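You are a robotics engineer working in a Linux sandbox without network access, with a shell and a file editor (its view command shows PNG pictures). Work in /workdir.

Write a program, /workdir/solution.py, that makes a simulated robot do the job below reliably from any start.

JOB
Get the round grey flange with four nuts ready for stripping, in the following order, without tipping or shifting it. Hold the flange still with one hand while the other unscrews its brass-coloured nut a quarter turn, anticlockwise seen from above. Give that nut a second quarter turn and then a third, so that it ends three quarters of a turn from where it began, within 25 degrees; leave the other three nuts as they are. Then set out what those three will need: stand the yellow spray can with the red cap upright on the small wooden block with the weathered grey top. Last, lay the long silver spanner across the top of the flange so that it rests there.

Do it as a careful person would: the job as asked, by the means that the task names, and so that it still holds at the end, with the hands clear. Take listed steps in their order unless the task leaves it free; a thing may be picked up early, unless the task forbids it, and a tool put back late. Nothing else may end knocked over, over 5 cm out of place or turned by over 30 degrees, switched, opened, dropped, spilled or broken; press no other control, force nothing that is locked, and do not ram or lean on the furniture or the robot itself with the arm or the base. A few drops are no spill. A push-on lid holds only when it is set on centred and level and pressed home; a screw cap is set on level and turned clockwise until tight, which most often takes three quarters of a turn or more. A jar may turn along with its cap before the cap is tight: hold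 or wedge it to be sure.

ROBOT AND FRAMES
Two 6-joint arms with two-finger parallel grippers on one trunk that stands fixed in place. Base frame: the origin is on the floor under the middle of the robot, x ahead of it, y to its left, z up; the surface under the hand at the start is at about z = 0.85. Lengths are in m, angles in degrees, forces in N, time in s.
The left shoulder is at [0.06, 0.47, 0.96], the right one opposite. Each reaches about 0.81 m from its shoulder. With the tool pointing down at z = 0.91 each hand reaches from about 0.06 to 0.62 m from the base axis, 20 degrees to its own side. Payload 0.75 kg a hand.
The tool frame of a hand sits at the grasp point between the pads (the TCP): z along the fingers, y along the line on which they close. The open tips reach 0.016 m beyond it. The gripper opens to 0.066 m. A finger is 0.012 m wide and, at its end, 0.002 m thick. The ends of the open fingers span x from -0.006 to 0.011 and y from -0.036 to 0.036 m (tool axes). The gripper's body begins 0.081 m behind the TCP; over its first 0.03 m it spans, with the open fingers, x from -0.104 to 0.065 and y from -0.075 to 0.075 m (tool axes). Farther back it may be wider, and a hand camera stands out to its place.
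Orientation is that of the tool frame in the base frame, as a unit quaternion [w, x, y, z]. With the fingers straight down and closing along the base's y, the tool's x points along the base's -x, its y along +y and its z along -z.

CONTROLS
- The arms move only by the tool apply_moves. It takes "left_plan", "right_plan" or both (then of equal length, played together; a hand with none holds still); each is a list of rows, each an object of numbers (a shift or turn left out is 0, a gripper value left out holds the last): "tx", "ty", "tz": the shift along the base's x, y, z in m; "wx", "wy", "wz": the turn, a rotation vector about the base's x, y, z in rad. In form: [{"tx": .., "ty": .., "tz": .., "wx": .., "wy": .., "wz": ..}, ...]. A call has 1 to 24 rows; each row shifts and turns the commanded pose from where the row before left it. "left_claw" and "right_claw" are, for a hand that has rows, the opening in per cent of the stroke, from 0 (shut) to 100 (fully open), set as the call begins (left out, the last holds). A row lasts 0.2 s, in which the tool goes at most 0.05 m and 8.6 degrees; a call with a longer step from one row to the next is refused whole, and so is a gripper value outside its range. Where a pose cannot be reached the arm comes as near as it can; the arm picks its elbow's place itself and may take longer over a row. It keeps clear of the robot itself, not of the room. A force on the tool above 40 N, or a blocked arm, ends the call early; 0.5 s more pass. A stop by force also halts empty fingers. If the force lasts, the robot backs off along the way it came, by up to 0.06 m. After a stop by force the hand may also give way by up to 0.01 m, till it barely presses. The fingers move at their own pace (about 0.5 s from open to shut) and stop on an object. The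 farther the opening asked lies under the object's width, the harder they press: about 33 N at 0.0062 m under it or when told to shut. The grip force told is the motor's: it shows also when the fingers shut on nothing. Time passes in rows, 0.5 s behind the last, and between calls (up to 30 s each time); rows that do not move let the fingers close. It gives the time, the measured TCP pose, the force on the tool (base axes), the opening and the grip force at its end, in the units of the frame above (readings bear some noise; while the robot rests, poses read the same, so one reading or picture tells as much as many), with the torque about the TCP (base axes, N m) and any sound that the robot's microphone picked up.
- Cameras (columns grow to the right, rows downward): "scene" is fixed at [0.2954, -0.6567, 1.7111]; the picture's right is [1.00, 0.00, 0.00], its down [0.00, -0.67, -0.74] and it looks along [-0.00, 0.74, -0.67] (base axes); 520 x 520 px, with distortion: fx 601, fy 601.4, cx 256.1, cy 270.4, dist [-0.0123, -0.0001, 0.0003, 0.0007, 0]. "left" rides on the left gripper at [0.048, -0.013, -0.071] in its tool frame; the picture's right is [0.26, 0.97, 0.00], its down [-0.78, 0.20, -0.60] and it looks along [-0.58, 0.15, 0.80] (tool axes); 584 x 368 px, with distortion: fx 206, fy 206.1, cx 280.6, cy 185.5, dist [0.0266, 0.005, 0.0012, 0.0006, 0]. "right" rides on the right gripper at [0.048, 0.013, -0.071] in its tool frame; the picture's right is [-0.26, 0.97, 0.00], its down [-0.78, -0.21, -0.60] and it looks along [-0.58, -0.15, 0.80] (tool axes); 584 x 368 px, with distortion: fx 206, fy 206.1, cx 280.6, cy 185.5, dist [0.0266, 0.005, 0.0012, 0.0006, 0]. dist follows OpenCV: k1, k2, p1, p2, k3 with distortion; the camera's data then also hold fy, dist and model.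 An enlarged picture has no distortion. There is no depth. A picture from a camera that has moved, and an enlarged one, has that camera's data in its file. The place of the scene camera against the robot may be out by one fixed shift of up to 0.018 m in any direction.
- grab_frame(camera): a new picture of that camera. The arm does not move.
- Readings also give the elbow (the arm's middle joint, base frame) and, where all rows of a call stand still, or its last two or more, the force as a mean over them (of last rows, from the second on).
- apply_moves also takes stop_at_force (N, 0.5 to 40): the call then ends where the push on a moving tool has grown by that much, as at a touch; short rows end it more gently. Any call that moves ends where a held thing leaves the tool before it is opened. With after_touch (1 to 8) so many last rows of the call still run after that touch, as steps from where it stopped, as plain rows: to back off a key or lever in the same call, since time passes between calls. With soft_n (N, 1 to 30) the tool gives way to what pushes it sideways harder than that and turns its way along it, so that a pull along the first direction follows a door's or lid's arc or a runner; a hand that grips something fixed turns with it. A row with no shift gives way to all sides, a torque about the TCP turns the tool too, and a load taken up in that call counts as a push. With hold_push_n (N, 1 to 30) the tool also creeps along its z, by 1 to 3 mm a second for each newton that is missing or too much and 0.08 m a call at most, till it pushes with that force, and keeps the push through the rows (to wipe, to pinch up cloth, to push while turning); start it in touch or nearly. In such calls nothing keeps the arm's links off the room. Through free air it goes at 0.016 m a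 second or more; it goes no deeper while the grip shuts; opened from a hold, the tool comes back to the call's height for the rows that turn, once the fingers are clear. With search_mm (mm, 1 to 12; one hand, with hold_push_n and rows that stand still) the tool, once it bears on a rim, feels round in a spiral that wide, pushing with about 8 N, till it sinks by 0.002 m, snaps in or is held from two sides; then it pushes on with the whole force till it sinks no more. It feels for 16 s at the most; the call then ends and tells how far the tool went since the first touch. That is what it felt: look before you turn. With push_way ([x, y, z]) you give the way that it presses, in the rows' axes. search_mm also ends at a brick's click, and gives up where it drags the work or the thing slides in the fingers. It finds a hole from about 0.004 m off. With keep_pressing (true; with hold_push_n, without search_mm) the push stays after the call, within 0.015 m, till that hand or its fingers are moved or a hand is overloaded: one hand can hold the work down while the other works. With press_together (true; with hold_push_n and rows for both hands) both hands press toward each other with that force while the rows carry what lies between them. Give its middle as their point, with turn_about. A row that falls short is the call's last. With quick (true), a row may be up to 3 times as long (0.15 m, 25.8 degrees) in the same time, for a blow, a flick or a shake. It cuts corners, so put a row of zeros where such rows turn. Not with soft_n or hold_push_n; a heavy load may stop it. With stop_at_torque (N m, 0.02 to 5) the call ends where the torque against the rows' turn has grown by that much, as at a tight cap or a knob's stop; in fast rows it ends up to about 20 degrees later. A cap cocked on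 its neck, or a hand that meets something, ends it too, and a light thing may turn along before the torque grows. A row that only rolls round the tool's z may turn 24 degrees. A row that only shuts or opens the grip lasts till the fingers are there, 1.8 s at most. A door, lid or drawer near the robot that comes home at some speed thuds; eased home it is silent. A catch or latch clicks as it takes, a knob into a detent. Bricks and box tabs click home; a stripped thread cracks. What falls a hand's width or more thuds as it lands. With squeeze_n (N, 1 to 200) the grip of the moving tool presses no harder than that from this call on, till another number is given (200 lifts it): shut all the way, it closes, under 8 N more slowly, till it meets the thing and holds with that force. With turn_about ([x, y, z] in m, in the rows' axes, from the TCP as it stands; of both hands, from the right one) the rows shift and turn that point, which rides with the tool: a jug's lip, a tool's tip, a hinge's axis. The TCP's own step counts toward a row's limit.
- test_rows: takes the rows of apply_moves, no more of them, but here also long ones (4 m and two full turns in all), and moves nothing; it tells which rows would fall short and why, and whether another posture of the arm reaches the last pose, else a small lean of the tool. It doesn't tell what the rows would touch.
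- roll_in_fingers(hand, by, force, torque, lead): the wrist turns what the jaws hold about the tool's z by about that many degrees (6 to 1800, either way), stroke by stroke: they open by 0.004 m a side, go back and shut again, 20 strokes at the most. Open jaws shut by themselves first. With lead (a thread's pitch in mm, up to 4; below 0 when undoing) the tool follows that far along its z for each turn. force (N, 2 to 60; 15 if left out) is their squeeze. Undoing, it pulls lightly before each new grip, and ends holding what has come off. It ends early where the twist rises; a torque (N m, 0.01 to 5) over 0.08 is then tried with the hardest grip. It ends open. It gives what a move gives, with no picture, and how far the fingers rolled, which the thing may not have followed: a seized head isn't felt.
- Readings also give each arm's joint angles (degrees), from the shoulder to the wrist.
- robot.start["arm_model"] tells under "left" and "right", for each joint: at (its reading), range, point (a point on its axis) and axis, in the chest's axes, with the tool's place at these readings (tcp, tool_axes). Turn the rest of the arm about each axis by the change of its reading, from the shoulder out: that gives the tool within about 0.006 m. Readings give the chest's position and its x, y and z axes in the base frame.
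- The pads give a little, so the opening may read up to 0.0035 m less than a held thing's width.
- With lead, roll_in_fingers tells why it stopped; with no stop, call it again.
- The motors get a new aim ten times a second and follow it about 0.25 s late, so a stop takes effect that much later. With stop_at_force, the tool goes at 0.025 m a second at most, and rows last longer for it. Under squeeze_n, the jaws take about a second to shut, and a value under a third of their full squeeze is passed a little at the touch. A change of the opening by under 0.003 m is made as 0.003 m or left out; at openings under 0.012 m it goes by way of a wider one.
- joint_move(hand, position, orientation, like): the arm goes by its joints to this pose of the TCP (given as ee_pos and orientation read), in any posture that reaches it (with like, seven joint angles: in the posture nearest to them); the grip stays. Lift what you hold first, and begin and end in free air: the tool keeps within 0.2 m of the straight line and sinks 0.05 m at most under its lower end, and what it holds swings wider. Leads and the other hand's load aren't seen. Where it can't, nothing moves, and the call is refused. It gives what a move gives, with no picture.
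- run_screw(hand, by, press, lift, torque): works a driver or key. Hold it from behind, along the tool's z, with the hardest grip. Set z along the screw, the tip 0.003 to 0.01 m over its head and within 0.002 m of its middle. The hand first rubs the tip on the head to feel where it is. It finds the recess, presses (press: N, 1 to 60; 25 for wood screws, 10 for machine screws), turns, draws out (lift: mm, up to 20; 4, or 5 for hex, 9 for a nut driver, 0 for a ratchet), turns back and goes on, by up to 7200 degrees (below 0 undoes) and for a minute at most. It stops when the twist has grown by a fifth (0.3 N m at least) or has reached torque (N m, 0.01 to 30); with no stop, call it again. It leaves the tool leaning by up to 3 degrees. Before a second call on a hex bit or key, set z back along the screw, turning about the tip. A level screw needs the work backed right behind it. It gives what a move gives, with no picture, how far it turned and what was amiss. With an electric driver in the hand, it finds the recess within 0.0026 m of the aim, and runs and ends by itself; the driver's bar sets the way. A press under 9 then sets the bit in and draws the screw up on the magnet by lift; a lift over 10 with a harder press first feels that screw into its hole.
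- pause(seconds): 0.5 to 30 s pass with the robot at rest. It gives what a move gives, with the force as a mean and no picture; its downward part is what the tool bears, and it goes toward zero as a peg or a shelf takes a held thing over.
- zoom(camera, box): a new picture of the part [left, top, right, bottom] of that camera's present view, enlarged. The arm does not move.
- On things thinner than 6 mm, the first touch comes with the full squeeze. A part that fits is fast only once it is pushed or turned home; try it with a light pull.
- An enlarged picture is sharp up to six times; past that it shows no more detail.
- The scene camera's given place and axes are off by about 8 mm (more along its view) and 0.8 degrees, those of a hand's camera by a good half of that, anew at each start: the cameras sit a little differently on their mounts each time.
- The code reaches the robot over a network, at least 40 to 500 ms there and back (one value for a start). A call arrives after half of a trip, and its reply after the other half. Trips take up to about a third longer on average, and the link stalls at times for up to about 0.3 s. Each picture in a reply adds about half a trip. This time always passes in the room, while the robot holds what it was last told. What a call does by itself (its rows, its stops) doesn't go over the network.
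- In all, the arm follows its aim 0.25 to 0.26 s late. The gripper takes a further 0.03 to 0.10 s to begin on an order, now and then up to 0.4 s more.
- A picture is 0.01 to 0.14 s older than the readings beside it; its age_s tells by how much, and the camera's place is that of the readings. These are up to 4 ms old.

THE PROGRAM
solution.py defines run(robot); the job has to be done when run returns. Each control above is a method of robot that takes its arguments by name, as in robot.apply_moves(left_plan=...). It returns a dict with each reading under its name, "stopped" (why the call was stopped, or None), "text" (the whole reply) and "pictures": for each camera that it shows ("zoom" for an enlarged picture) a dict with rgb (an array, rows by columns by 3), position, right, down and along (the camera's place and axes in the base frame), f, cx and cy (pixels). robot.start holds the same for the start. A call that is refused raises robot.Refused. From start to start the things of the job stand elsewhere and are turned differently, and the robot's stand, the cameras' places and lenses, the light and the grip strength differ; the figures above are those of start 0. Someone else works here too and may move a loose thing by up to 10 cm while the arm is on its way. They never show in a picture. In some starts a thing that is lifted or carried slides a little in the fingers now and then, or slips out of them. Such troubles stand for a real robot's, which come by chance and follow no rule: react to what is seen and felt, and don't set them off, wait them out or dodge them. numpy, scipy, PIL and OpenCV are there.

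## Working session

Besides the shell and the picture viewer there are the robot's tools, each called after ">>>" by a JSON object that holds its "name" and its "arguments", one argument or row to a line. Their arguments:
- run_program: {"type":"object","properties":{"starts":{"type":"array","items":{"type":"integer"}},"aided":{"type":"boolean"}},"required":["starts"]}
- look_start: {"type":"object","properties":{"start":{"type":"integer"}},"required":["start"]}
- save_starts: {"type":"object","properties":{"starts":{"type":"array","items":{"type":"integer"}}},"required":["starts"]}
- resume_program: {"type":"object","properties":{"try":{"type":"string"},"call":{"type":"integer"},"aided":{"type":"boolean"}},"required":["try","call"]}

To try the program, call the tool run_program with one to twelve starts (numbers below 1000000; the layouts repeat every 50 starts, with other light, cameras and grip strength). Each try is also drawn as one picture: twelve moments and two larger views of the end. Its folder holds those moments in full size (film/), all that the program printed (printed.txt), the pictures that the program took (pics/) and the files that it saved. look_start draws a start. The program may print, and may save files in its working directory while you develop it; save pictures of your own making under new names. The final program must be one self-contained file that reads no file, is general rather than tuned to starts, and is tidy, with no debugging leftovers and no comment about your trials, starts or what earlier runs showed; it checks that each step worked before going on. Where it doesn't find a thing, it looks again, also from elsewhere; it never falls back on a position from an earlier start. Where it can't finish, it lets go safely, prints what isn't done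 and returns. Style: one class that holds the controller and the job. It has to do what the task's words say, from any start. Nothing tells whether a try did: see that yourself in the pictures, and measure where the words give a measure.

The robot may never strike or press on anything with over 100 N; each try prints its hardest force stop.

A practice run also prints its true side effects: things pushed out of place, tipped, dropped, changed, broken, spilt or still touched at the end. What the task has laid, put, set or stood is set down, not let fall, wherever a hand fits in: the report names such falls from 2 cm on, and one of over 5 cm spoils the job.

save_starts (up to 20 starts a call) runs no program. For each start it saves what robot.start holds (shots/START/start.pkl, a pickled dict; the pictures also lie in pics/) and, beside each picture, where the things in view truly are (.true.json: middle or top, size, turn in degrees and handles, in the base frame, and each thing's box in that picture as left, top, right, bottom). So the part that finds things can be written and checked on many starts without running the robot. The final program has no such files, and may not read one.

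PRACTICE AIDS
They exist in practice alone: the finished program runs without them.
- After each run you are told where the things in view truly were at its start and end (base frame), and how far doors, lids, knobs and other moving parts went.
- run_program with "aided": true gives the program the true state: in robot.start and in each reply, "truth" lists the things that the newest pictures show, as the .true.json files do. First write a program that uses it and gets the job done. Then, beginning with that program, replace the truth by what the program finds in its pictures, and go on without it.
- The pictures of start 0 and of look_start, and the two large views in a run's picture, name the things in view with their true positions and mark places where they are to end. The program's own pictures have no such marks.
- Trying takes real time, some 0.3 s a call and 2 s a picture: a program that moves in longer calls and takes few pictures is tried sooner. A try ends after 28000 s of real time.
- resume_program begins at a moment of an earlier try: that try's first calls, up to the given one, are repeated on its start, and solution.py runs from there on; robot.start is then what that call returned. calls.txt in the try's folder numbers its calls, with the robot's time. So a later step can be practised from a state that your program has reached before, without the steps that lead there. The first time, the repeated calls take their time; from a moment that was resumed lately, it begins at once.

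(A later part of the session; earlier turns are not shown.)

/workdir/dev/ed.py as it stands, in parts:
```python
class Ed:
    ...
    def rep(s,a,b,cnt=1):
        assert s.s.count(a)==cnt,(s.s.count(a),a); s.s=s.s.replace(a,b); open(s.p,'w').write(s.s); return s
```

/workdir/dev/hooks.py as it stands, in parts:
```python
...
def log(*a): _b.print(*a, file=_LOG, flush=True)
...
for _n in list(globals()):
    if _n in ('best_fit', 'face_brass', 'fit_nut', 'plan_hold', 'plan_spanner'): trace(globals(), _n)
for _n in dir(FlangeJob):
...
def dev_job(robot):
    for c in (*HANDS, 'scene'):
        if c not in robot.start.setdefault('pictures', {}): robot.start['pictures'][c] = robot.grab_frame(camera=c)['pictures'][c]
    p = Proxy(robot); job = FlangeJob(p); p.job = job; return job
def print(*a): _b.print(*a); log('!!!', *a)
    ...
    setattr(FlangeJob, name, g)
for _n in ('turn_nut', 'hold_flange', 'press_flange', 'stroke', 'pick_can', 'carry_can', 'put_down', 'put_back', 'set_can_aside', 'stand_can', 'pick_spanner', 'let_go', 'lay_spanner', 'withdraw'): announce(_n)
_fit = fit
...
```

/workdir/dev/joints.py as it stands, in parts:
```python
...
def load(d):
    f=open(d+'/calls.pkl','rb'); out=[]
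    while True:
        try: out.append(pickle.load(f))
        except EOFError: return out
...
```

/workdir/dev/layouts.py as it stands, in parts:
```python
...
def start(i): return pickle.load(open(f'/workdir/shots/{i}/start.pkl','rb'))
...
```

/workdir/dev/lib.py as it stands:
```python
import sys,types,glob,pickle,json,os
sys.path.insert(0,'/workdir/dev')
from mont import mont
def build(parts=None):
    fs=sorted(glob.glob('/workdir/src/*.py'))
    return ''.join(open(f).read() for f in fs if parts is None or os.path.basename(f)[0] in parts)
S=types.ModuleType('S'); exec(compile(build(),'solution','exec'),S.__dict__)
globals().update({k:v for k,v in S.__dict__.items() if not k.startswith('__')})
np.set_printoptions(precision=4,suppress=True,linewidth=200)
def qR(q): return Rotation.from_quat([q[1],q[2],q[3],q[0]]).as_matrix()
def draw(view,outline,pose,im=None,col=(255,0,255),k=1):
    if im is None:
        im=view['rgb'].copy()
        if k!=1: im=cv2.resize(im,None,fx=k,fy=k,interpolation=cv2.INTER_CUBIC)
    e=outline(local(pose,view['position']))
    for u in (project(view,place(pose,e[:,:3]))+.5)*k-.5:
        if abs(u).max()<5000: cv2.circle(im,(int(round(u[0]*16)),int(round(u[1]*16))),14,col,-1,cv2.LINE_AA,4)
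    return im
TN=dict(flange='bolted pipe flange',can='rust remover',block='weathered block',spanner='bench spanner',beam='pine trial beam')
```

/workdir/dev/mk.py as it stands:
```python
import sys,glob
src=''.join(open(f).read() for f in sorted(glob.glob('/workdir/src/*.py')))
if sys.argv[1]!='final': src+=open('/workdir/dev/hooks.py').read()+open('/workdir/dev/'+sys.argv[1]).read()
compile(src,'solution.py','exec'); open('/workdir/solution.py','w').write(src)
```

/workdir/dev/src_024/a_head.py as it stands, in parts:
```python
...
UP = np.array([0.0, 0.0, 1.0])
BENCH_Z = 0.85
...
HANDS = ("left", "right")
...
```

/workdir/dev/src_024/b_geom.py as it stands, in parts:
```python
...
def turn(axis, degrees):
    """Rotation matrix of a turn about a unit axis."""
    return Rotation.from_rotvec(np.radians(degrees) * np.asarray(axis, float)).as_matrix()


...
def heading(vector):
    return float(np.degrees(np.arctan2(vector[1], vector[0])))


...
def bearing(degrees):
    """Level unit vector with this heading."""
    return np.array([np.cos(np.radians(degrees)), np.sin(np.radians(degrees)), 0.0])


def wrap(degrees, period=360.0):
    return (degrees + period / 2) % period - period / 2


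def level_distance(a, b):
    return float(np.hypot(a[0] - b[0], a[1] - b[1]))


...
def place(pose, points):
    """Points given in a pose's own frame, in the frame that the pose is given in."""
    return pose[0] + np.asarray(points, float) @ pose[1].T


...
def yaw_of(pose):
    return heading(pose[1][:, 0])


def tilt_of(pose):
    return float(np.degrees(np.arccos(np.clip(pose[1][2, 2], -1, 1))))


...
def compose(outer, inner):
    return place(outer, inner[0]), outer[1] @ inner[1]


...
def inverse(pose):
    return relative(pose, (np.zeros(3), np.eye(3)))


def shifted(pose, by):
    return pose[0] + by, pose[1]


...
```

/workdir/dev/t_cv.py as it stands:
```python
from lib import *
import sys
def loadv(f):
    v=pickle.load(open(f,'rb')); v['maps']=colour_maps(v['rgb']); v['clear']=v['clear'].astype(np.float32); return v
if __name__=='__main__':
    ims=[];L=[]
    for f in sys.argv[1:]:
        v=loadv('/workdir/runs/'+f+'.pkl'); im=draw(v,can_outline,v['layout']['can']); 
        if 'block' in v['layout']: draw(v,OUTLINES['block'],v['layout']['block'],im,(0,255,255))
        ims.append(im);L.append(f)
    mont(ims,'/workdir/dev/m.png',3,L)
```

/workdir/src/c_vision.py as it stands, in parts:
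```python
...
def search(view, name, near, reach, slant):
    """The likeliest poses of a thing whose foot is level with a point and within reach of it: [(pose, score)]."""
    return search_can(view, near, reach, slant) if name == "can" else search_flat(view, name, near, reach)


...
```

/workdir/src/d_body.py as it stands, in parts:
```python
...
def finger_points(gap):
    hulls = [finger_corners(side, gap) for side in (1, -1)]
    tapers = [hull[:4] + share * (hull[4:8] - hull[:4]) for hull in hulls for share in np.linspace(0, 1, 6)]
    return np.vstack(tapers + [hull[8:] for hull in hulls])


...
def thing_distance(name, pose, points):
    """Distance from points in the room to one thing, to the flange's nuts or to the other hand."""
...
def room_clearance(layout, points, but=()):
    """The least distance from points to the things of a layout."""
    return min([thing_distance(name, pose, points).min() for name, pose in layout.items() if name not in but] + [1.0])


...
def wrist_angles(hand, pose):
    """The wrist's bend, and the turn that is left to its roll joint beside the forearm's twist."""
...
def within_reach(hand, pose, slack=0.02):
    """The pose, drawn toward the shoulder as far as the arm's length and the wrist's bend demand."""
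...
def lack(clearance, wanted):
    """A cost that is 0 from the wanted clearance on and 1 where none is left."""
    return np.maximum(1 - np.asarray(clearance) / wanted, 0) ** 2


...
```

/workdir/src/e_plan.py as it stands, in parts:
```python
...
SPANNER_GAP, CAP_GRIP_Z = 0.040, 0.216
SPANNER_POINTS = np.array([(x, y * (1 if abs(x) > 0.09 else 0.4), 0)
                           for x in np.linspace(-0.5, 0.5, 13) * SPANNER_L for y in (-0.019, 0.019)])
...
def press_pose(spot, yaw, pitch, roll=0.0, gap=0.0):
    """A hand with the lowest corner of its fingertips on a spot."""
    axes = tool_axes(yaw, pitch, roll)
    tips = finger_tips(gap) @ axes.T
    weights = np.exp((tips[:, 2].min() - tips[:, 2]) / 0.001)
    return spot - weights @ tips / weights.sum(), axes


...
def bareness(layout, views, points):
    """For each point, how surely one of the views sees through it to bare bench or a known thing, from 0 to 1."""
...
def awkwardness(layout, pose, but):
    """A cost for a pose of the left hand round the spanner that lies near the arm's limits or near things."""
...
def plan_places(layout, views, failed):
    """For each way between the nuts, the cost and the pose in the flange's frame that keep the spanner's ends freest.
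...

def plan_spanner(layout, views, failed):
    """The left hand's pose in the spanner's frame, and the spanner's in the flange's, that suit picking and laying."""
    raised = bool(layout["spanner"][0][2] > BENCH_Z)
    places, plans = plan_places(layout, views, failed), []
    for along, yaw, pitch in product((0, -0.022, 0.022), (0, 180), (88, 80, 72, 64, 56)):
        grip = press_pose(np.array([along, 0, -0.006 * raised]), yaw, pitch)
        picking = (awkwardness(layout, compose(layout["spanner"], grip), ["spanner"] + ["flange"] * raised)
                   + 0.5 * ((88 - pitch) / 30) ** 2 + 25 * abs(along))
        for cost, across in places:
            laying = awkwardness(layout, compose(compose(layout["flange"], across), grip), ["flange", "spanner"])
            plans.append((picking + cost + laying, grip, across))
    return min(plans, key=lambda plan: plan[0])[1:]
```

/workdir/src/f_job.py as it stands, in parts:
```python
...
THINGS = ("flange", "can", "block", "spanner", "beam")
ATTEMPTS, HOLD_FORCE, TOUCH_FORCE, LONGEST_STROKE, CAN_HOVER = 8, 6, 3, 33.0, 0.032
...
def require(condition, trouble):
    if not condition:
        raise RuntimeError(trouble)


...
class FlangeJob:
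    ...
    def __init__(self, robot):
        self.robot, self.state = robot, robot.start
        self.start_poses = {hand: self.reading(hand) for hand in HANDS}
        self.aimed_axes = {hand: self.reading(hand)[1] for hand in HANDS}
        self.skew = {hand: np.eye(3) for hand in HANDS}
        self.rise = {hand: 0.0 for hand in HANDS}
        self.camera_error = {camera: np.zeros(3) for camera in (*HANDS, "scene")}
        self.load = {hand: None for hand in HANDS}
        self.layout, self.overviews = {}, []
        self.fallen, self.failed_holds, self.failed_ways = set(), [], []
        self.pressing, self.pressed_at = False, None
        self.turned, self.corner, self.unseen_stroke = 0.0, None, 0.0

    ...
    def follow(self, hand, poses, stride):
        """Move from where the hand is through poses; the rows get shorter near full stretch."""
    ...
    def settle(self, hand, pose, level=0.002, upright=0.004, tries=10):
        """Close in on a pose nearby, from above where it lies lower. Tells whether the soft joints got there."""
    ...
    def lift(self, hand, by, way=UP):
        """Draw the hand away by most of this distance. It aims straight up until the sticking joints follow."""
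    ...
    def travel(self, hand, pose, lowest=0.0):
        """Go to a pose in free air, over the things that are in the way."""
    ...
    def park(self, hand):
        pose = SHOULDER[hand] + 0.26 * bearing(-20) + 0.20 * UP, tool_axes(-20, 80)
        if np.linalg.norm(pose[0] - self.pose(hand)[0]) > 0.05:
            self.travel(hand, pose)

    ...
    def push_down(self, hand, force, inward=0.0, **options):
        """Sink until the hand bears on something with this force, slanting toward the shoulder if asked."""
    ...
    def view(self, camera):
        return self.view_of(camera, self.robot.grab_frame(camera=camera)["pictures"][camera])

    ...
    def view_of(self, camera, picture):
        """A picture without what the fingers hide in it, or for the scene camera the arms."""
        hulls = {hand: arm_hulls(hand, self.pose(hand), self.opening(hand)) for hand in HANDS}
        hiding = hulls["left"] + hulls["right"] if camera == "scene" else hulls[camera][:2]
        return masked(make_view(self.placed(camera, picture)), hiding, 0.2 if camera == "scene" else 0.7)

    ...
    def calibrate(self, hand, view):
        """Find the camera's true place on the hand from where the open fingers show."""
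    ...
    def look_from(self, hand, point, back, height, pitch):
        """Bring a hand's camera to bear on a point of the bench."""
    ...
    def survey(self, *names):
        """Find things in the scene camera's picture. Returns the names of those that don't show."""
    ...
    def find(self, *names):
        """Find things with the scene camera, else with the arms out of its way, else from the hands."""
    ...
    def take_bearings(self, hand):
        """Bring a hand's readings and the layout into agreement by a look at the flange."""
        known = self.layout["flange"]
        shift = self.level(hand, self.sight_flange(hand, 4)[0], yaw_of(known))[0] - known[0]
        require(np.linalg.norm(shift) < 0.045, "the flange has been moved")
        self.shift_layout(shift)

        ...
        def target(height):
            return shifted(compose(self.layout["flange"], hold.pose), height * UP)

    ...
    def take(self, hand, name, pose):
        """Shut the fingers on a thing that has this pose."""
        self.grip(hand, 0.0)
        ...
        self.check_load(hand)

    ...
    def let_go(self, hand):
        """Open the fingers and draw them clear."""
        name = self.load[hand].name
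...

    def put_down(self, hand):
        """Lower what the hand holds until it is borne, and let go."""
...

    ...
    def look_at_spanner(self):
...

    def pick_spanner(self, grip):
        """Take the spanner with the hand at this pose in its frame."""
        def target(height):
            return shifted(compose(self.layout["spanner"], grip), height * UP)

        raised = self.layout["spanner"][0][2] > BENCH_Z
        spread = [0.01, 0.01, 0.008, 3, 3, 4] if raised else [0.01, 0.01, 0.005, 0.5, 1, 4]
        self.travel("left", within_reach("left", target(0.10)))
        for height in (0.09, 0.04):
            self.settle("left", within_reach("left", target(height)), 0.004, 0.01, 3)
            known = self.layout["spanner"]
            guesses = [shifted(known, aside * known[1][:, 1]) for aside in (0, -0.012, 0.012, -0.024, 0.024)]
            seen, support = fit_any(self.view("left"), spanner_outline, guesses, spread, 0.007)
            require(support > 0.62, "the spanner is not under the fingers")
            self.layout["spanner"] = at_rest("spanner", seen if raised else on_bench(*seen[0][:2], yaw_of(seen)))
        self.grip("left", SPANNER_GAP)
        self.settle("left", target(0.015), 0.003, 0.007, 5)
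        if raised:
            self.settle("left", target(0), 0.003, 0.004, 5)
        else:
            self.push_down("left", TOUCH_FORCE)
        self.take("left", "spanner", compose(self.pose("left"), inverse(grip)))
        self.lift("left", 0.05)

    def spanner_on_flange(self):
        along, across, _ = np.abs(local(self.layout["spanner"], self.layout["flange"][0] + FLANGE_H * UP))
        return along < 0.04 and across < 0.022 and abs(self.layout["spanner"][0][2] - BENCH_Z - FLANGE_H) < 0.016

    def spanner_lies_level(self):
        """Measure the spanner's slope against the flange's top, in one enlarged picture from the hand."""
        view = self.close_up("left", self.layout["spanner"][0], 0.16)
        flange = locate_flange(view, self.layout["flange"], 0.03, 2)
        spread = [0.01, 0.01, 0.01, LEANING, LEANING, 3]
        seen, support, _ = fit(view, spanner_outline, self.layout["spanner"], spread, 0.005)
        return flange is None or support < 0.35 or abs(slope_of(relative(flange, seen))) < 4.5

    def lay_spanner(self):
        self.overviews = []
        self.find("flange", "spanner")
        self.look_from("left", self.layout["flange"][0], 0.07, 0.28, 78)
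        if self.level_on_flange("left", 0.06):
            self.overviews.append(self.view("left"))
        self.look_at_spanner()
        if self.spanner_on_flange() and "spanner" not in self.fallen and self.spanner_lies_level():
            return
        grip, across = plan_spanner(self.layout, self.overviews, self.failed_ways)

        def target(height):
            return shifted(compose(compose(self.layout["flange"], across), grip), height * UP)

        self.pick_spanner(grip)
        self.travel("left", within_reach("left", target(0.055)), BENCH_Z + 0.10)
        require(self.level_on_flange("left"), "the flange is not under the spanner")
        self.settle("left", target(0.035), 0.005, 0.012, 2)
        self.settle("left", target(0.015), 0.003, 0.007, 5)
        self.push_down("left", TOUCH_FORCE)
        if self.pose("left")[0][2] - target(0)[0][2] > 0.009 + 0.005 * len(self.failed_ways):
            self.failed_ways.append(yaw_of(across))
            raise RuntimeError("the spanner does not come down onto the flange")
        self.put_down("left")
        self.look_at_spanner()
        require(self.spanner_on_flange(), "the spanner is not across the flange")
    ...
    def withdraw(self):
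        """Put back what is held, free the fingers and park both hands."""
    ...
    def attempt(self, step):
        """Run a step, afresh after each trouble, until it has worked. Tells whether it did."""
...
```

```bash
cd /workdir; grep -H "left the tool" runs/0{1,2}*/log.txt | grep "^runs[^:]*:#" | cut -c1-200; for r in $(grep -l "left the tool" runs/0{1,2}*/log.txt); do echo $r; grep -B4 -m1 "left the tool" $r | cut -c1-150; done 2>/dev/null | head -60; grep -h "left_claw=0.0" runs/02[2-6]*/log.txt | awk '{for(i=1;i<=NF;i++) if($i=="gap") print $(i+1)}' | awk '$1<17.3' | sort -n | uniq -c | tr '\n' ';'
```

```text
runs/012_start3/log.txt:#170 t246 L24 [326.6 435.6 985.9] cmd [148.7 -262.1 78.4] 28d err [-131.8 252.6 1.1] rot 26.9 F [-1 0 -1] gap 0.0 26N o [1173.6] 9 stopped in row 6 (left hand): the held thing 
runs/013_start11/log.txt:#249 t458 L24 [368.7 356.5 982.4] cmd [176.0 -102.7 67.4] 96d err [-169.4 100.6 -0.9] rot 94.8 F [5 -1 4] gap 0.0 25N o [1173.8] 9 stopped in row 5 (left hand): the held thing
runs/013_start11/log.txt:#282 t519 L4 [544.2 247.9 929.7] cmd [-0.2 -1.3 -31.1] 0d err [-0.3 -1.3 3.0] rot 1.0 F [1 -1 1] gap 0.0 26N o [1173.8] 0 stopped in row 4 (left hand): the held thing left the
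runs/013_start17/log.txt:#198 t311 L3 [281.2 193.7 918.0] cmd [6.3 -3.5 16.7] 0d err [1.0 -1.5 1.0] rot 2.6 F [2 -2 2] gap 0.0 26N o [1171.5] 3 stopped in row 3 (left hand): the held thing left the to
runs/013_start17/log.txt:#261 t428 L6 [274.9 199.4 902.3] cmd [0.0 0.0 50.0] 2d err [-5.1 2.7 -14.9] rot 3.5 F [-1 0 1] gap 0.0 23N o [1171.7] 0 stopped in row 6 (left hand): the held thing left the t
runs/014_start0/log.txt:#219 t356 R8 [357.0 -204.8 1129.3] cmd [0.0 0.0 79.3] 1d err [1.2 3.2 -16.5] rot 2.0 F [-3 -4 -6] gap 0.0 26N o [1186.7] 2 stopped in row 8 (right hand): the held thing left th
runs/016_start11/log.txt:#183 t323 L24 [386.4 346.9 959.9] cmd [183.6 -115.4 51.8] 19d err [-153.0 101.4 6.4] rot 17.2 F [7 -2 2] gap 0.0 25N o [1175.7] 5 stopped in row 6 (left hand): the held thing 
runs/019_start15/log.txt:#176 t260 R24 [381.3 -262.4 1162.9] cmd [-53.1 215.6 7.0] 32d err [44.5 -116.4 27.2] rot 16.1 F [0 -0 -0] gap 0.0 26N o [1182.4] 2 stopped in row 12 (right hand): the held thi
runs/021_start19/log.txt:#152 t267 R8 [442.8 -241.1 1125.8] cmd [0.0 0.0 80.2] 1d err [1.1 1.6 -20.9] rot 0.3 F [0 1 -0] gap 0.0 14N o [1160.5] -0 stopped in row 7 (right hand): the held thing left th
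runs/022_start31/log.txt:#189 t298 L14 hold_push_n=3 [328.0 122.0 908.6] cmd [0.0 0.0 0.0] 0d err [0.3 0.6 -4.2] rot 1.4 F [2 -2 1] gap 0.0 24N o [1173.1] 4 stopped in row 8 (left hand): the held thin
runs/022_start32/log.txt:#196 t376 L24 [401.1 279.0 960.3] cmd [197.4 -177.4 38.8] 57d err [-173.4 159.1 6.0] rot 53.2 F [6 -4 2] gap 0.0 25N o [1168.9] -1 stopped in row 5 (left hand): the held thing
runs/026_start59/log.txt:#196 t401 L24 [397.3 104.1 959.1] cmd [28.9 -232.6 33.2] 57d err [8.8 65.2 9.4] rot 15.1 F [9 -8 5] gap 0.0 17N o [1169.2] 8 stopped in row 17 (left hand): the held thing left
runs/012_start3/log.txt
#166 t238 L10 hold_push_n=2 [315.8 445.9 867.2] cmd [0.0 0.0 0.0] 0d err [-0.1 0.2 -2.7] rot 1.0 F [-3 1 4] gap 40.0 0N o [1173.3] 1 
#167 t241 L10 hold_push_n=2 [315.8 445.9 867.1] cmd [0.0 0.0 0.0] 0d err [0.0 0.0 -0.1] rot 1.0 F [-3 1 11] gap 40.0 0N o [1173.4] 2 
#168 t242 L1 left_claw=0.0 [316.6 447.1 867.2] cmd [0.0 0.0 0.0] 0d err [0.8 1.2 0.1] rot 0.8 F [2 2 10] gap 15.7 33N o [1173.4] 1 
#169 t243 L6 [309.7 445.1 906.4] cmd [0.0 0.0 50.0] 1d err [-6.9 -2.0 -10.8] rot 1.8 F [3 -1 -13] gap 15.7 33N o [1173.5] 0 
#170 t246 L24 [326.6 435.6 985.9] cmd [148.7 -262.1 78.4] 28d err [-131.8 252.6 1.1] rot 26.9 F [-1 0 -1] gap 0.0 26N o [1173.6] 9 stopped in row 6 (l
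runs/013_start11/log.txt
#245 t452 L10 hold_push_n=2 [361.6 358.6 866.7] cmd [0.0 0.0 0.0] 0d err [0.1 0.1 -0.4] rot 0.7 F [1 -1 9] gap 39.5 0N o [1173.8] 1 
#246 t453 L1 left_claw=0.0 [361.8 358.8 866.6] cmd [0.0 0.0 0.0] 0d err [0.2 0.2 -0.1] rot 0.7 F [1 0 7] gap 15.6 34N o [1173.8] 0 
#247 t455 L6 [356.3 360.0 901.5] cmd [0.0 0.0 50.0] 1d err [-5.5 1.2 -15.1] rot 2.9 F [-0 -1 -12] gap 15.6 33N o [1173.9] 1 
#248 t456 L3 [362.1 358.6 915.9] cmd [5.5 -1.2 15.1] 0d err [0.3 -0.2 -0.7] rot 2.8 F [1 -1 -13] gap 15.6 33N o [1174.0] 1 
#249 t458 L24 [368.7 356.5 982.4] cmd [176.0 -102.7 67.4] 96d err [-169.4 100.6 -0.9] rot 94.8 F [5 -1 4] gap 0.0 25N o [1173.8] 9 stopped in row 5 (l
runs/013_start17/log.txt
#196 t308 L1 left_claw=0.0 [280.2 195.2 867.0] cmd [0.0 0.0 0.0] 0d err [1.6 0.9 -0.4] rot 1.4 F [0 4 7] gap 15.6 33N o [1171.5] 1 
    stops so far: 1, the hardest at 40 N
#197 t310 L6 [273.9 198.7 900.3] cmd [0.0 0.0 50.0] 1d err [-6.3 3.5 -16.7] rot 2.9 F [0 -3 -12] gap 15.6 33N o [1171.6] 1 
    stops so far: 1, the hardest at 40 N
#198 t311 L3 [281.2 193.7 918.0] cmd [6.3 -3.5 16.7] 0d err [1.0 -1.5 1.0] rot 2.6 F [2 -2 2] gap 0.0 26N o [1171.5] 3 stopped in row 3 (left hand): t
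runs/014_start0/log.txt
#217 t352 R2 [356.2 -208.9 1067.1] cmd [0.7 1.1 -6.1] 0d err [1.7 1.7 5.9] rot 1.1 F [1 -2 8] gap 66.0 0N o [1186.5] 1 
  > settle (right, 0.003, 0.006, 6) -> True
#218 t353 R1 right_claw=0.0 [355.8 -208.0 1066.5] cmd [0.0 0.0 0.0] 0d err [-0.4 0.9 -0.6] rot 1.0 F [-4 -1 3] gap 53.0 33N o [1186.6] 1 
== carry_can
#219 t356 R8 [357.0 -204.8 1129.3] cmd [0.0 0.0 79.3] 1d err [1.2 3.2 -16.5] rot 2.0 F [-3 -4 -6] gap 0.0 26N o [1186.7] 2 stopped in row 8 (right han
runs/016_start11/log.txt
#179 t314 L14 hold_push_n=3 [362.2 359.2 866.9] cmd [0.0 0.0 0.0] 0d err [0.6 0.7 -13.4] rot 1.0 F [2 -1 13] gap 39.5 0N o [1175.4] 1 
#180 t317 L14 hold_push_n=3 [362.1 359.2 866.9] cmd [0.0 0.0 0.0] 0d err [-0.1 0.0 0.0] rot 1.1 F [1 -2 12] gap 39.5 0N o [1175.6] 1 
#181 t318 L1 left_claw=0.0 [363.9 359.4 866.6] cmd [0.0 0.0 0.0] 0d err [1.8 0.2 -0.3] rot 0.9 F [7 -2 12] gap 15.6 33N o [1175.6] 1 
#182 t320 L6 [355.8 360.9 901.7] cmd [0.0 0.0 50.0] 1d err [-8.1 1.5 -14.9] rot 2.8 F [0 -0 -12] gap 15.6 33N o [1175.7] 2 
#183 t323 L24 [386.4 346.9 959.9] cmd [183.6 -115.4 51.8] 19d err [-153.0 101.4 6.4] rot 17.2 F [7 -2 2] gap 0.0 25N o [1175.7] 5 stopped in row 6 (le
runs/019_start15/log.txt
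  > settle (right, 0.003, 0.006, 6) -> True
#174 t254 R1 right_claw=0.0 [391.2 -362.9 1055.0] cmd [0.0 0.0 0.0] 0d err [0.0 0.0 -0.1] rot 0.8 F [3 1 6] gap 54.1 33N o [1182.2] 2 
== carry_can
#175 t257 R8 [389.9 -361.6 1128.7] cmd [0.0 0.0 80.7] 1d err [-1.3 1.3 -7.0] rot 1.1 F [-11 -1 -14] gap 51.7 34N o [1182.3] 2 
#176 t260 R24 [381.3 -262.4 1162.9] cmd [-53.1 215.6 7.0] 32d err [44.5 -116.4 27.2] rot 16.1 F [0 -0 -0] gap 0.0 26N o [1182.4] 2 stopped in row 12 (
runs/021_start19/log.txt
#150 t263 R2 [440.9 -243.1 1066.8] cmd [0.0 0.9 -9.3] 0d err [-0.1 -0.7 1.7] rot 1.2 F [1 -0 8] gap 66.1 0N o [1160.5] -0 
  > settle (right, 0.003, 0.006, 6) -> True
#151 t264 R1 right_claw=0.0 [441.7 -242.7 1066.5] cmd [0.0 0.0 0.0] 0d err [0.8 0.4 -0.3] rot 1.4 F [-0 -3 6] gap 54.8 21N o [1160.5] 0 
== carry_can
#152 t267 R8 [442.8 -241.1 1125.8] cmd [0.0 0.0 80.2] 1d err [1.1 1.6 -20.9] rot 0.3 F [0 1 -0] gap 0.0 14N o [1160.5] -0 stopped in row 7 (right hand
runs/022_start31/log.txt
#187 t295 L3 [329.8 117.7 923.2] cmd [2.5 1.8 -18.0] 0d err [2.8 -2.9 4.0] rot 1.5 F [2 -2 4] gap 15.6 30N o [1173.1] -0 
#188 t296 L2 [327.7 121.4 912.8] cmd [-2.8 2.9 -8.9] 0d err [0.7 0.8 -1.5] rot 1.6 F [3 -5 4] gap 15.6 31N o [1173.1] -0 
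  > settle (left, 0.003, 0.007, 5) -> True
== put_down
#189 t298 L14 hold_push_n=3 [328.0 122.0 908.6] cmd [0.0 0.0 0.0] 0d err [0.3 0.6 -4.2] rot 1.4 F [2 -2 1] gap 0.0 24N o [1173.1] 4 stopped in row 8 (
runs/022_start32/log.txt
#192 t370 L14 hold_push_n=3 [377.6 297.9 866.1] cmd [0.0 0.0 0.0] 0d err [0.1 0.0 0.0] rot 1.4 F [1 3 15] gap 39.9 1N o [1169.0] 0 
#193 t371 L1 left_claw=0.0 [376.7 296.3 866.2] cmd [0.0 0.0 0.0] 0d err [-0.9 -1.6 0.1] rot 1.6 F [-0 1 14] gap 15.6 33N o [1169.0] -0 
#194 t373 L6 [370.7 300.0 895.1] cmd [0.0 0.0 50.0] 2d err [-6.0 3.7 -21.1] rot 4.3 F [-1 -1 -13] gap 15.6 34N o [1169.0] -1 
#195 t374 L3 [377.1 297.3 915.5] cmd [6.0 -3.7 21.1] 0d err [0.4 1.0 -0.7] rot 4.2 F [0 0 -14] gap 15.6 33N o [1169.0] -1 
#196 t376 L24 [401.1 279.0 960.3] cmd [197.4 -177.4 38.8] 57d err [-173.4 159.1 6.0] rot 53.2 F [6 -4 2] gap 0.0 25N o [1168.9] -1 stopped in row 5 (l
runs/026_start59/log.txt
#192 t391 L14 hold_push_n=3 [358.2 272.4 866.1] cmd [0.0 0.0 0.0] 0d err [-0.1 0.0 0.0] rot 1.3 F [-2 0 6] gap 39.7 0N o [1169.0] 1 
#193 t393 L1 left_claw=0.0 [358.7 273.0 866.0] cmd [0.0 0.0 0.0] 0d err [0.5 0.6 -0.1] rot 1.2 F [-0 2 4] gap 15.8 21N o [1169.0] 1 
#194 t395 L6 [350.9 276.7 899.2] cmd [0.0 0.0 50.0] 1d err [-7.8 3.7 -16.8] rot 2.8 F [-0 -0 -14] gap 15.8 21N o [1169.0] 1 
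#195 t396 L3 [359.6 271.5 916.5] cmd [7.8 -3.7 16.8] 0d err [0.9 -1.5 0.5] rot 2.7 F [-2 1 -12] gap 15.8 21N o [1169.1] 1 
#196 t401 L24 [397.3 104.1 959.1] cmd [28.9 -232.6 33.2] 57d err [8.8 65.2 9.4] rot 15.1 F [9 -8 5] gap 0.0 17N o [1169.2] 8 stopped in row 17 (left h
      7 0.0;      5 15.5;     14 15.6;      9 15.7;      3 15.8;      1 15.9;
```

```bash
cd /workdir; cp -r src dev/src_026; cd dev; python3 - <<'E'
from ed import Ed
e=Ed('src/e_plan.py')
i=e.s.index('def plan_spanner(')
e.rep(e.s[i:],'''def spanner_grips(layout, alongs, missed):
    """Costs and poses, in the spanner's frame, of the left hand at these places along it.

    missed holds the points at which the fingers have not got hold of it.
    """
    raised = bool(layout["spanner"][0][2] > BENCH_Z)
    for along, yaw, pitch in product(alongs, (0, 180), (88, 80, 72, 64, 56)):
        grip = press_pose(np.array([along, 0, -0.006 * raised]), yaw, pitch)
        pose = compose(layout["spanner"], grip)
        yield (awkwardness(layout, pose, ["spanner"] + ["flange"] * raised) + 0.5 * ((88 - pitch) / 30) ** 2
               + 25 * abs(along) + 2 * sum(level_distance(pose[0], point) < 0.012 for point in missed)), grip


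def plan_spanner(layout, views, missed, failed):
    """The left hand's pose in the spanner's frame, and the spanner's in the flange's, that suit picking and laying."""
    places, plans = plan_places(layout, views, failed), []
    for (picking, grip), (lying, across) in product(spanner_grips(layout, (0, -0.022, 0.022), missed), places):
        laying = awkwardness(layout, compose(compose(layout["flange"], across), grip), ["flange", "spanner"])
        plans.append((picking + laying + lying, grip, across))
    return min(plans, key=lambda plan: plan[0])[1:]


def hemmed_in(layout, grip, missed):
    """Whether the spanner lies on the bench too close to something for the fingers to take it by this grip."""
    spanner = layout["spanner"]
    room = room_clearance(layout, place(compose(spanner, grip), finger_points(SPANNER_GAP)), ["spanner"])
    return spanner[0][2] <= BENCH_Z and (room < 0.003 or any(level_distance(spanner[0], at) < 0.03 for at in missed))


def plan_drag(layout, views, missed):
    """A grip near one end of the spanner, and a shift over the bench that frees its middle."""
    spanner = layout["spanner"]

    def crowding(points, wanted):
        bare = np.maximum(bareness(layout, views, points), thing_distance("spanner", spanner, points) < 0)
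        return 4 * (1 - bare.mean()) + 2 * lack(room_clearance(layout, points, ["spanner"]), wanted)

    def beside(along):
        return place(spanner, list(product(along + np.array([-0.015, 0, 0.015]), (-0.035, -0.025, 0.025, 0.035), [0])))

    def cost(shift):
        swept = sum(crowding(place(spanner, SPANNER_POINTS) + share * shift, 0.008) for share in (0.3, 0.65, 1))
        return (swept + crowding(beside(0) + shift, 0.02) + 5 * np.linalg.norm(shift)
                + awkwardness(layout, shifted(compose(spanner, grip), shift), ["spanner"]))

    grips = spanner_grips(layout, (-0.08, 0.08), missed)
    grip = min(grips, key=lambda choice: choice[0] + crowding(beside(choice[1][0][0]), 0.01))[1]
    return grip, min((length * bearing(way) for length in (0.045, 0.065, 0.085) for way in range(0, 360, 30)), key=cost)
''')
e=Ed('src/f_job.py')
e.rep('''        self.fallen, self.failed_holds, self.failed_ways = set(), [], []
''','''        self.fallen, self.failed_holds, self.failed_ways, self.missed_grips = set(), [], [], []
''')
e.rep('''        if raised:
            self.settle("left", target(0), 0.003, 0.004, 5)
        else:
            self.push_down("left", TOUCH_FORCE)
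        self.take("left", "spanner", compose(self.pose("left"), inverse(grip)))
        self.lift("left", 0.05)
''','''        if raised:
            self.settle("left", target(0), 0.003, 0.004, 5)
        else:
            self.push_down("left", TOUCH_FORCE)
        try:
            require(self.pose("left")[0][2] - target(0)[0][2] < 0.016, "the fingers do not get down beside the spanner")
            self.take("left", "spanner", compose(self.pose("left"), inverse(grip)))
        except RuntimeError:
            self.missed_grips.append(target(0)[0])
            raise

    def drag_spanner_free(self):
        """Take the spanner near one end and slide it away from what it lies against."""
        grip, shift = plan_drag(self.layout, self.overviews + [self.view("left")], self.missed_grips)
        self.pick_spanner(grip)
        self.lift("left", 0.008)
        self.follow("left", [shifted(self.pose("left"), shift)], 0.008)
        self.put_down("left")
        self.look_at_spanner()
''')
e.rep('''        grip, across = plan_spanner(self.layout, self.overviews, self.failed_ways)

''','''        grip, across = plan_spanner(self.layout, self.overviews, self.missed_grips, self.failed_ways)
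        if hemmed_in(self.layout, grip, self.missed_grips):
            self.drag_spanner_free()
            grip, across = plan_spanner(self.layout, self.overviews, self.missed_grips, self.failed_ways)

''')
e.rep('''        self.pick_spanner(grip)
        self.travel("left", within_reach("left", target(0.055)), BENCH_Z + 0.10)
''','''        self.pick_spanner(grip)
        self.lift("left", 0.05)
        self.travel("left", within_reach("left", target(0.055)), BENCH_Z + 0.10)
''')
e=Ed('dev/hooks.py')
e.rep("'plan_hold', 'plan_spanner')","'plan_hold', 'plan_spanner', 'plan_drag', 'hemmed_in')")
e.rep("'pick_spanner', 'let_go'","'pick_spanner', 'drag_spanner_free', 'let_go'")
E
cat > t_pickz.py <<'E'
import glob,re,numpy as np
out=[]
for run in sorted(glob.glob('/workdir/runs/02[1-6]_*/log.txt')):
    rise=None; side=None; L=open(run).read().split('\n'); inpick=False
    for a,b in zip(L,L[1:]):
        if a.startswith('  > level (left'): rise=float(re.search(r'rise \[(.*?)\]',b)[1])
        if a.startswith('=='): inpick=a=='== pick_spanner'
        if inpick and 'left_claw=0.0' in b and 'hold_push' in a:
            z=float(re.search(r'\[\S+ \S+ (\S+)\]',a)[1]); gap=float(re.search(r'gap (\S+)',b)[1]); out.append((round(z+rise-866,1),gap))
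print(sorted(out))
E
python3 t_pickz.py
```

```text
[(-3.3, 15.6), (1.4, 15.7), (2.0, 15.7), (2.1, 15.7), (2.2, 15.8), (2.3, 15.5), (2.3, 15.6), (2.5, 15.6), (2.5, 15.6), (2.8, 15.7), (3.0, 15.6), (3.1, 15.5), (3.1, 15.5), (3.2, 15.6), (3.2, 15.7), (3.4, 15.7), (3.5, 15.6), (3.9, 15.6), (3.9, 15.7), (4.2, 15.5), (4.4, 15.6), (4.8, 15.5), (4.8, 15.8), (4.9, 15.5), (5.0, 15.6), (5.1, 15.5), (5.1, 15.7), (5.1, 15.8), (5.1, 15.9), (5.6, 15.6), (5.6, 15.7), (5.9, 15.7), (6.0, 15.7), (6.2, 15.7), (6.7, 15.6), (6.8, 15.6), (7.4, 15.7), (11.1, 15.6), (28.3, 0.0), (28.8, 0.0), (29.0, 0.0), (29.3, 0.0), (32.5, 0.0), (33.3, 0.0), (33.4, 0.0)]
```

```bash
cd /workdir/dev; cat > drop.py <<'E'
def run(robot):
    import traceback
    try:
        job = dev_job(robot); rng = np.random.default_rng(int(abs(robot.start['left_ee_pos'][0]) * 1e6) % 9973)
        for hand in HANDS: job.calibrate(hand, job.view_of(hand, robot.start['pictures'][hand]))
        job.find(*THINGS); job.park('right'); job.look_from('left', job.layout['flange'][0], 0.07, 0.17, 78); job.survey(*THINGS); job.take_bearings('left'); job.park('left')
        origin = job.layout['spanner'][0].copy()
        def truth(n):
            t = job.robot.truth.get(n, {}); return np.round(t.get('centre', [0, 0, 0]), 3).tolist(), t.get('yaw'), t.get('tilt')
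        def drop():
            job.overviews = []; job.find('flange', 'spanner'); job.look_at_spanner()
            grip, across = plan_spanner(job.layout, job.overviews, job.missed_grips, [])
            job.pick_spanner(grip); job.lift('left', 0.05)
            f = job.layout['flange'][0]; way = heading(origin - f) + rng.uniform(-35, 35); r = rng.uniform(0.02, 0.125)
            yaws = [way + 90 + rng.uniform(-75, 75) + k for k in (0, 180)]
            poses = [compose((f + r * bearing(way) + 0.095 * UP, turn(UP, y)), grip) for y in yaws]
            pose = min(poses, key=lambda p: abs(wrist_angles('left', p)[1]))
            job.travel('left', within_reach('left', pose), BENCH_Z + 0.10)
            job.fallen.add('spanner'); job.let_go('left'); job.withdraw(); job.view('scene')
            log('@@ dropped r', round(r, 3), 'cross', round(wrap(yaws[0] - way, 180)), truth('bench spanner'), 'flange', truth('bolted pipe flange'))
        for cycle in range(4):
            job.failed_ways, job.missed_grips = [], []
            if not job.attempt(drop): break
            log('@@ recover'); ok = job.attempt(job.lay_spanner); job.attempt(job.withdraw); job.view('scene')
            log('@@ result', ok, truth('bench spanner'), 'flange', truth('bolted pipe flange')); print('cycle', cycle, ok)
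            if not ok: break
    except Exception as e:
        log(traceback.format_exc()); print('CRASH', repr(e)[:150])
E
cd ..; python3 - <<'E'
import json,glob
print(json.load(open(glob.glob('/workdir/shots/0/*scene*.true.json')[0] if glob.glob('/workdir/shots/0/*scene*.true.json') else glob.glob('/workdir/shots/0/**/*.true.json',recursive=True)[0]))[:2] if 0 else '')
E
grep -m2 "= truth" runs/026_start62/log.txt; python3 dev/mk.py drop.py; cat > dev/t_drag.py <<'E'
from t_cv import *
v=loadv('/workdir/runs/026_start59/v209_left.pkl'); lay=loadv('/workdir/runs/026_start59/v212_left.pkl')['layout']; views=[loadv('/workdir/runs/026_start59/v202_scene.pkl'),loadv('/workdir/runs/026_start59/v206_left.pkl')]
import time; t=time.time()
g,a=plan_spanner(lay,views,[],[]); print(g[0],hemmed_in(lay,g,[]),time.time()-t)
g,s=plan_drag(lay,views+[v],[]); print(g[0],tilt_of(g),s,lay['spanner'][0],yaw_of(lay['spanner']),lay['flange'][0],time.time()-t)
lay['spanner']=shifted(lay['spanner'],s); g,a=plan_spanner(lay,views,[],[]); print(g[0],hemmed_in(lay,g,[]))
E
cd dev; OMP_NUM_THREADS=1 python3 t_drag.py
```

```text
  = truth {'centre': [0.478, 0.183, 0.887], 'yaw': 12.0, 'tilt': 0}
[-0.0028  0.      0.0173] True 0.2121260166168213
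[0.0772 0.     0.0173] 162.00000000000003 [0.0225 0.039  0.    ] [0.3926 0.1316 0.85  ] 173.40361980935486 [0.3858 0.0377 0.85  ] 0.40770483016967773
[-0.0038  0.      0.0157] False
```

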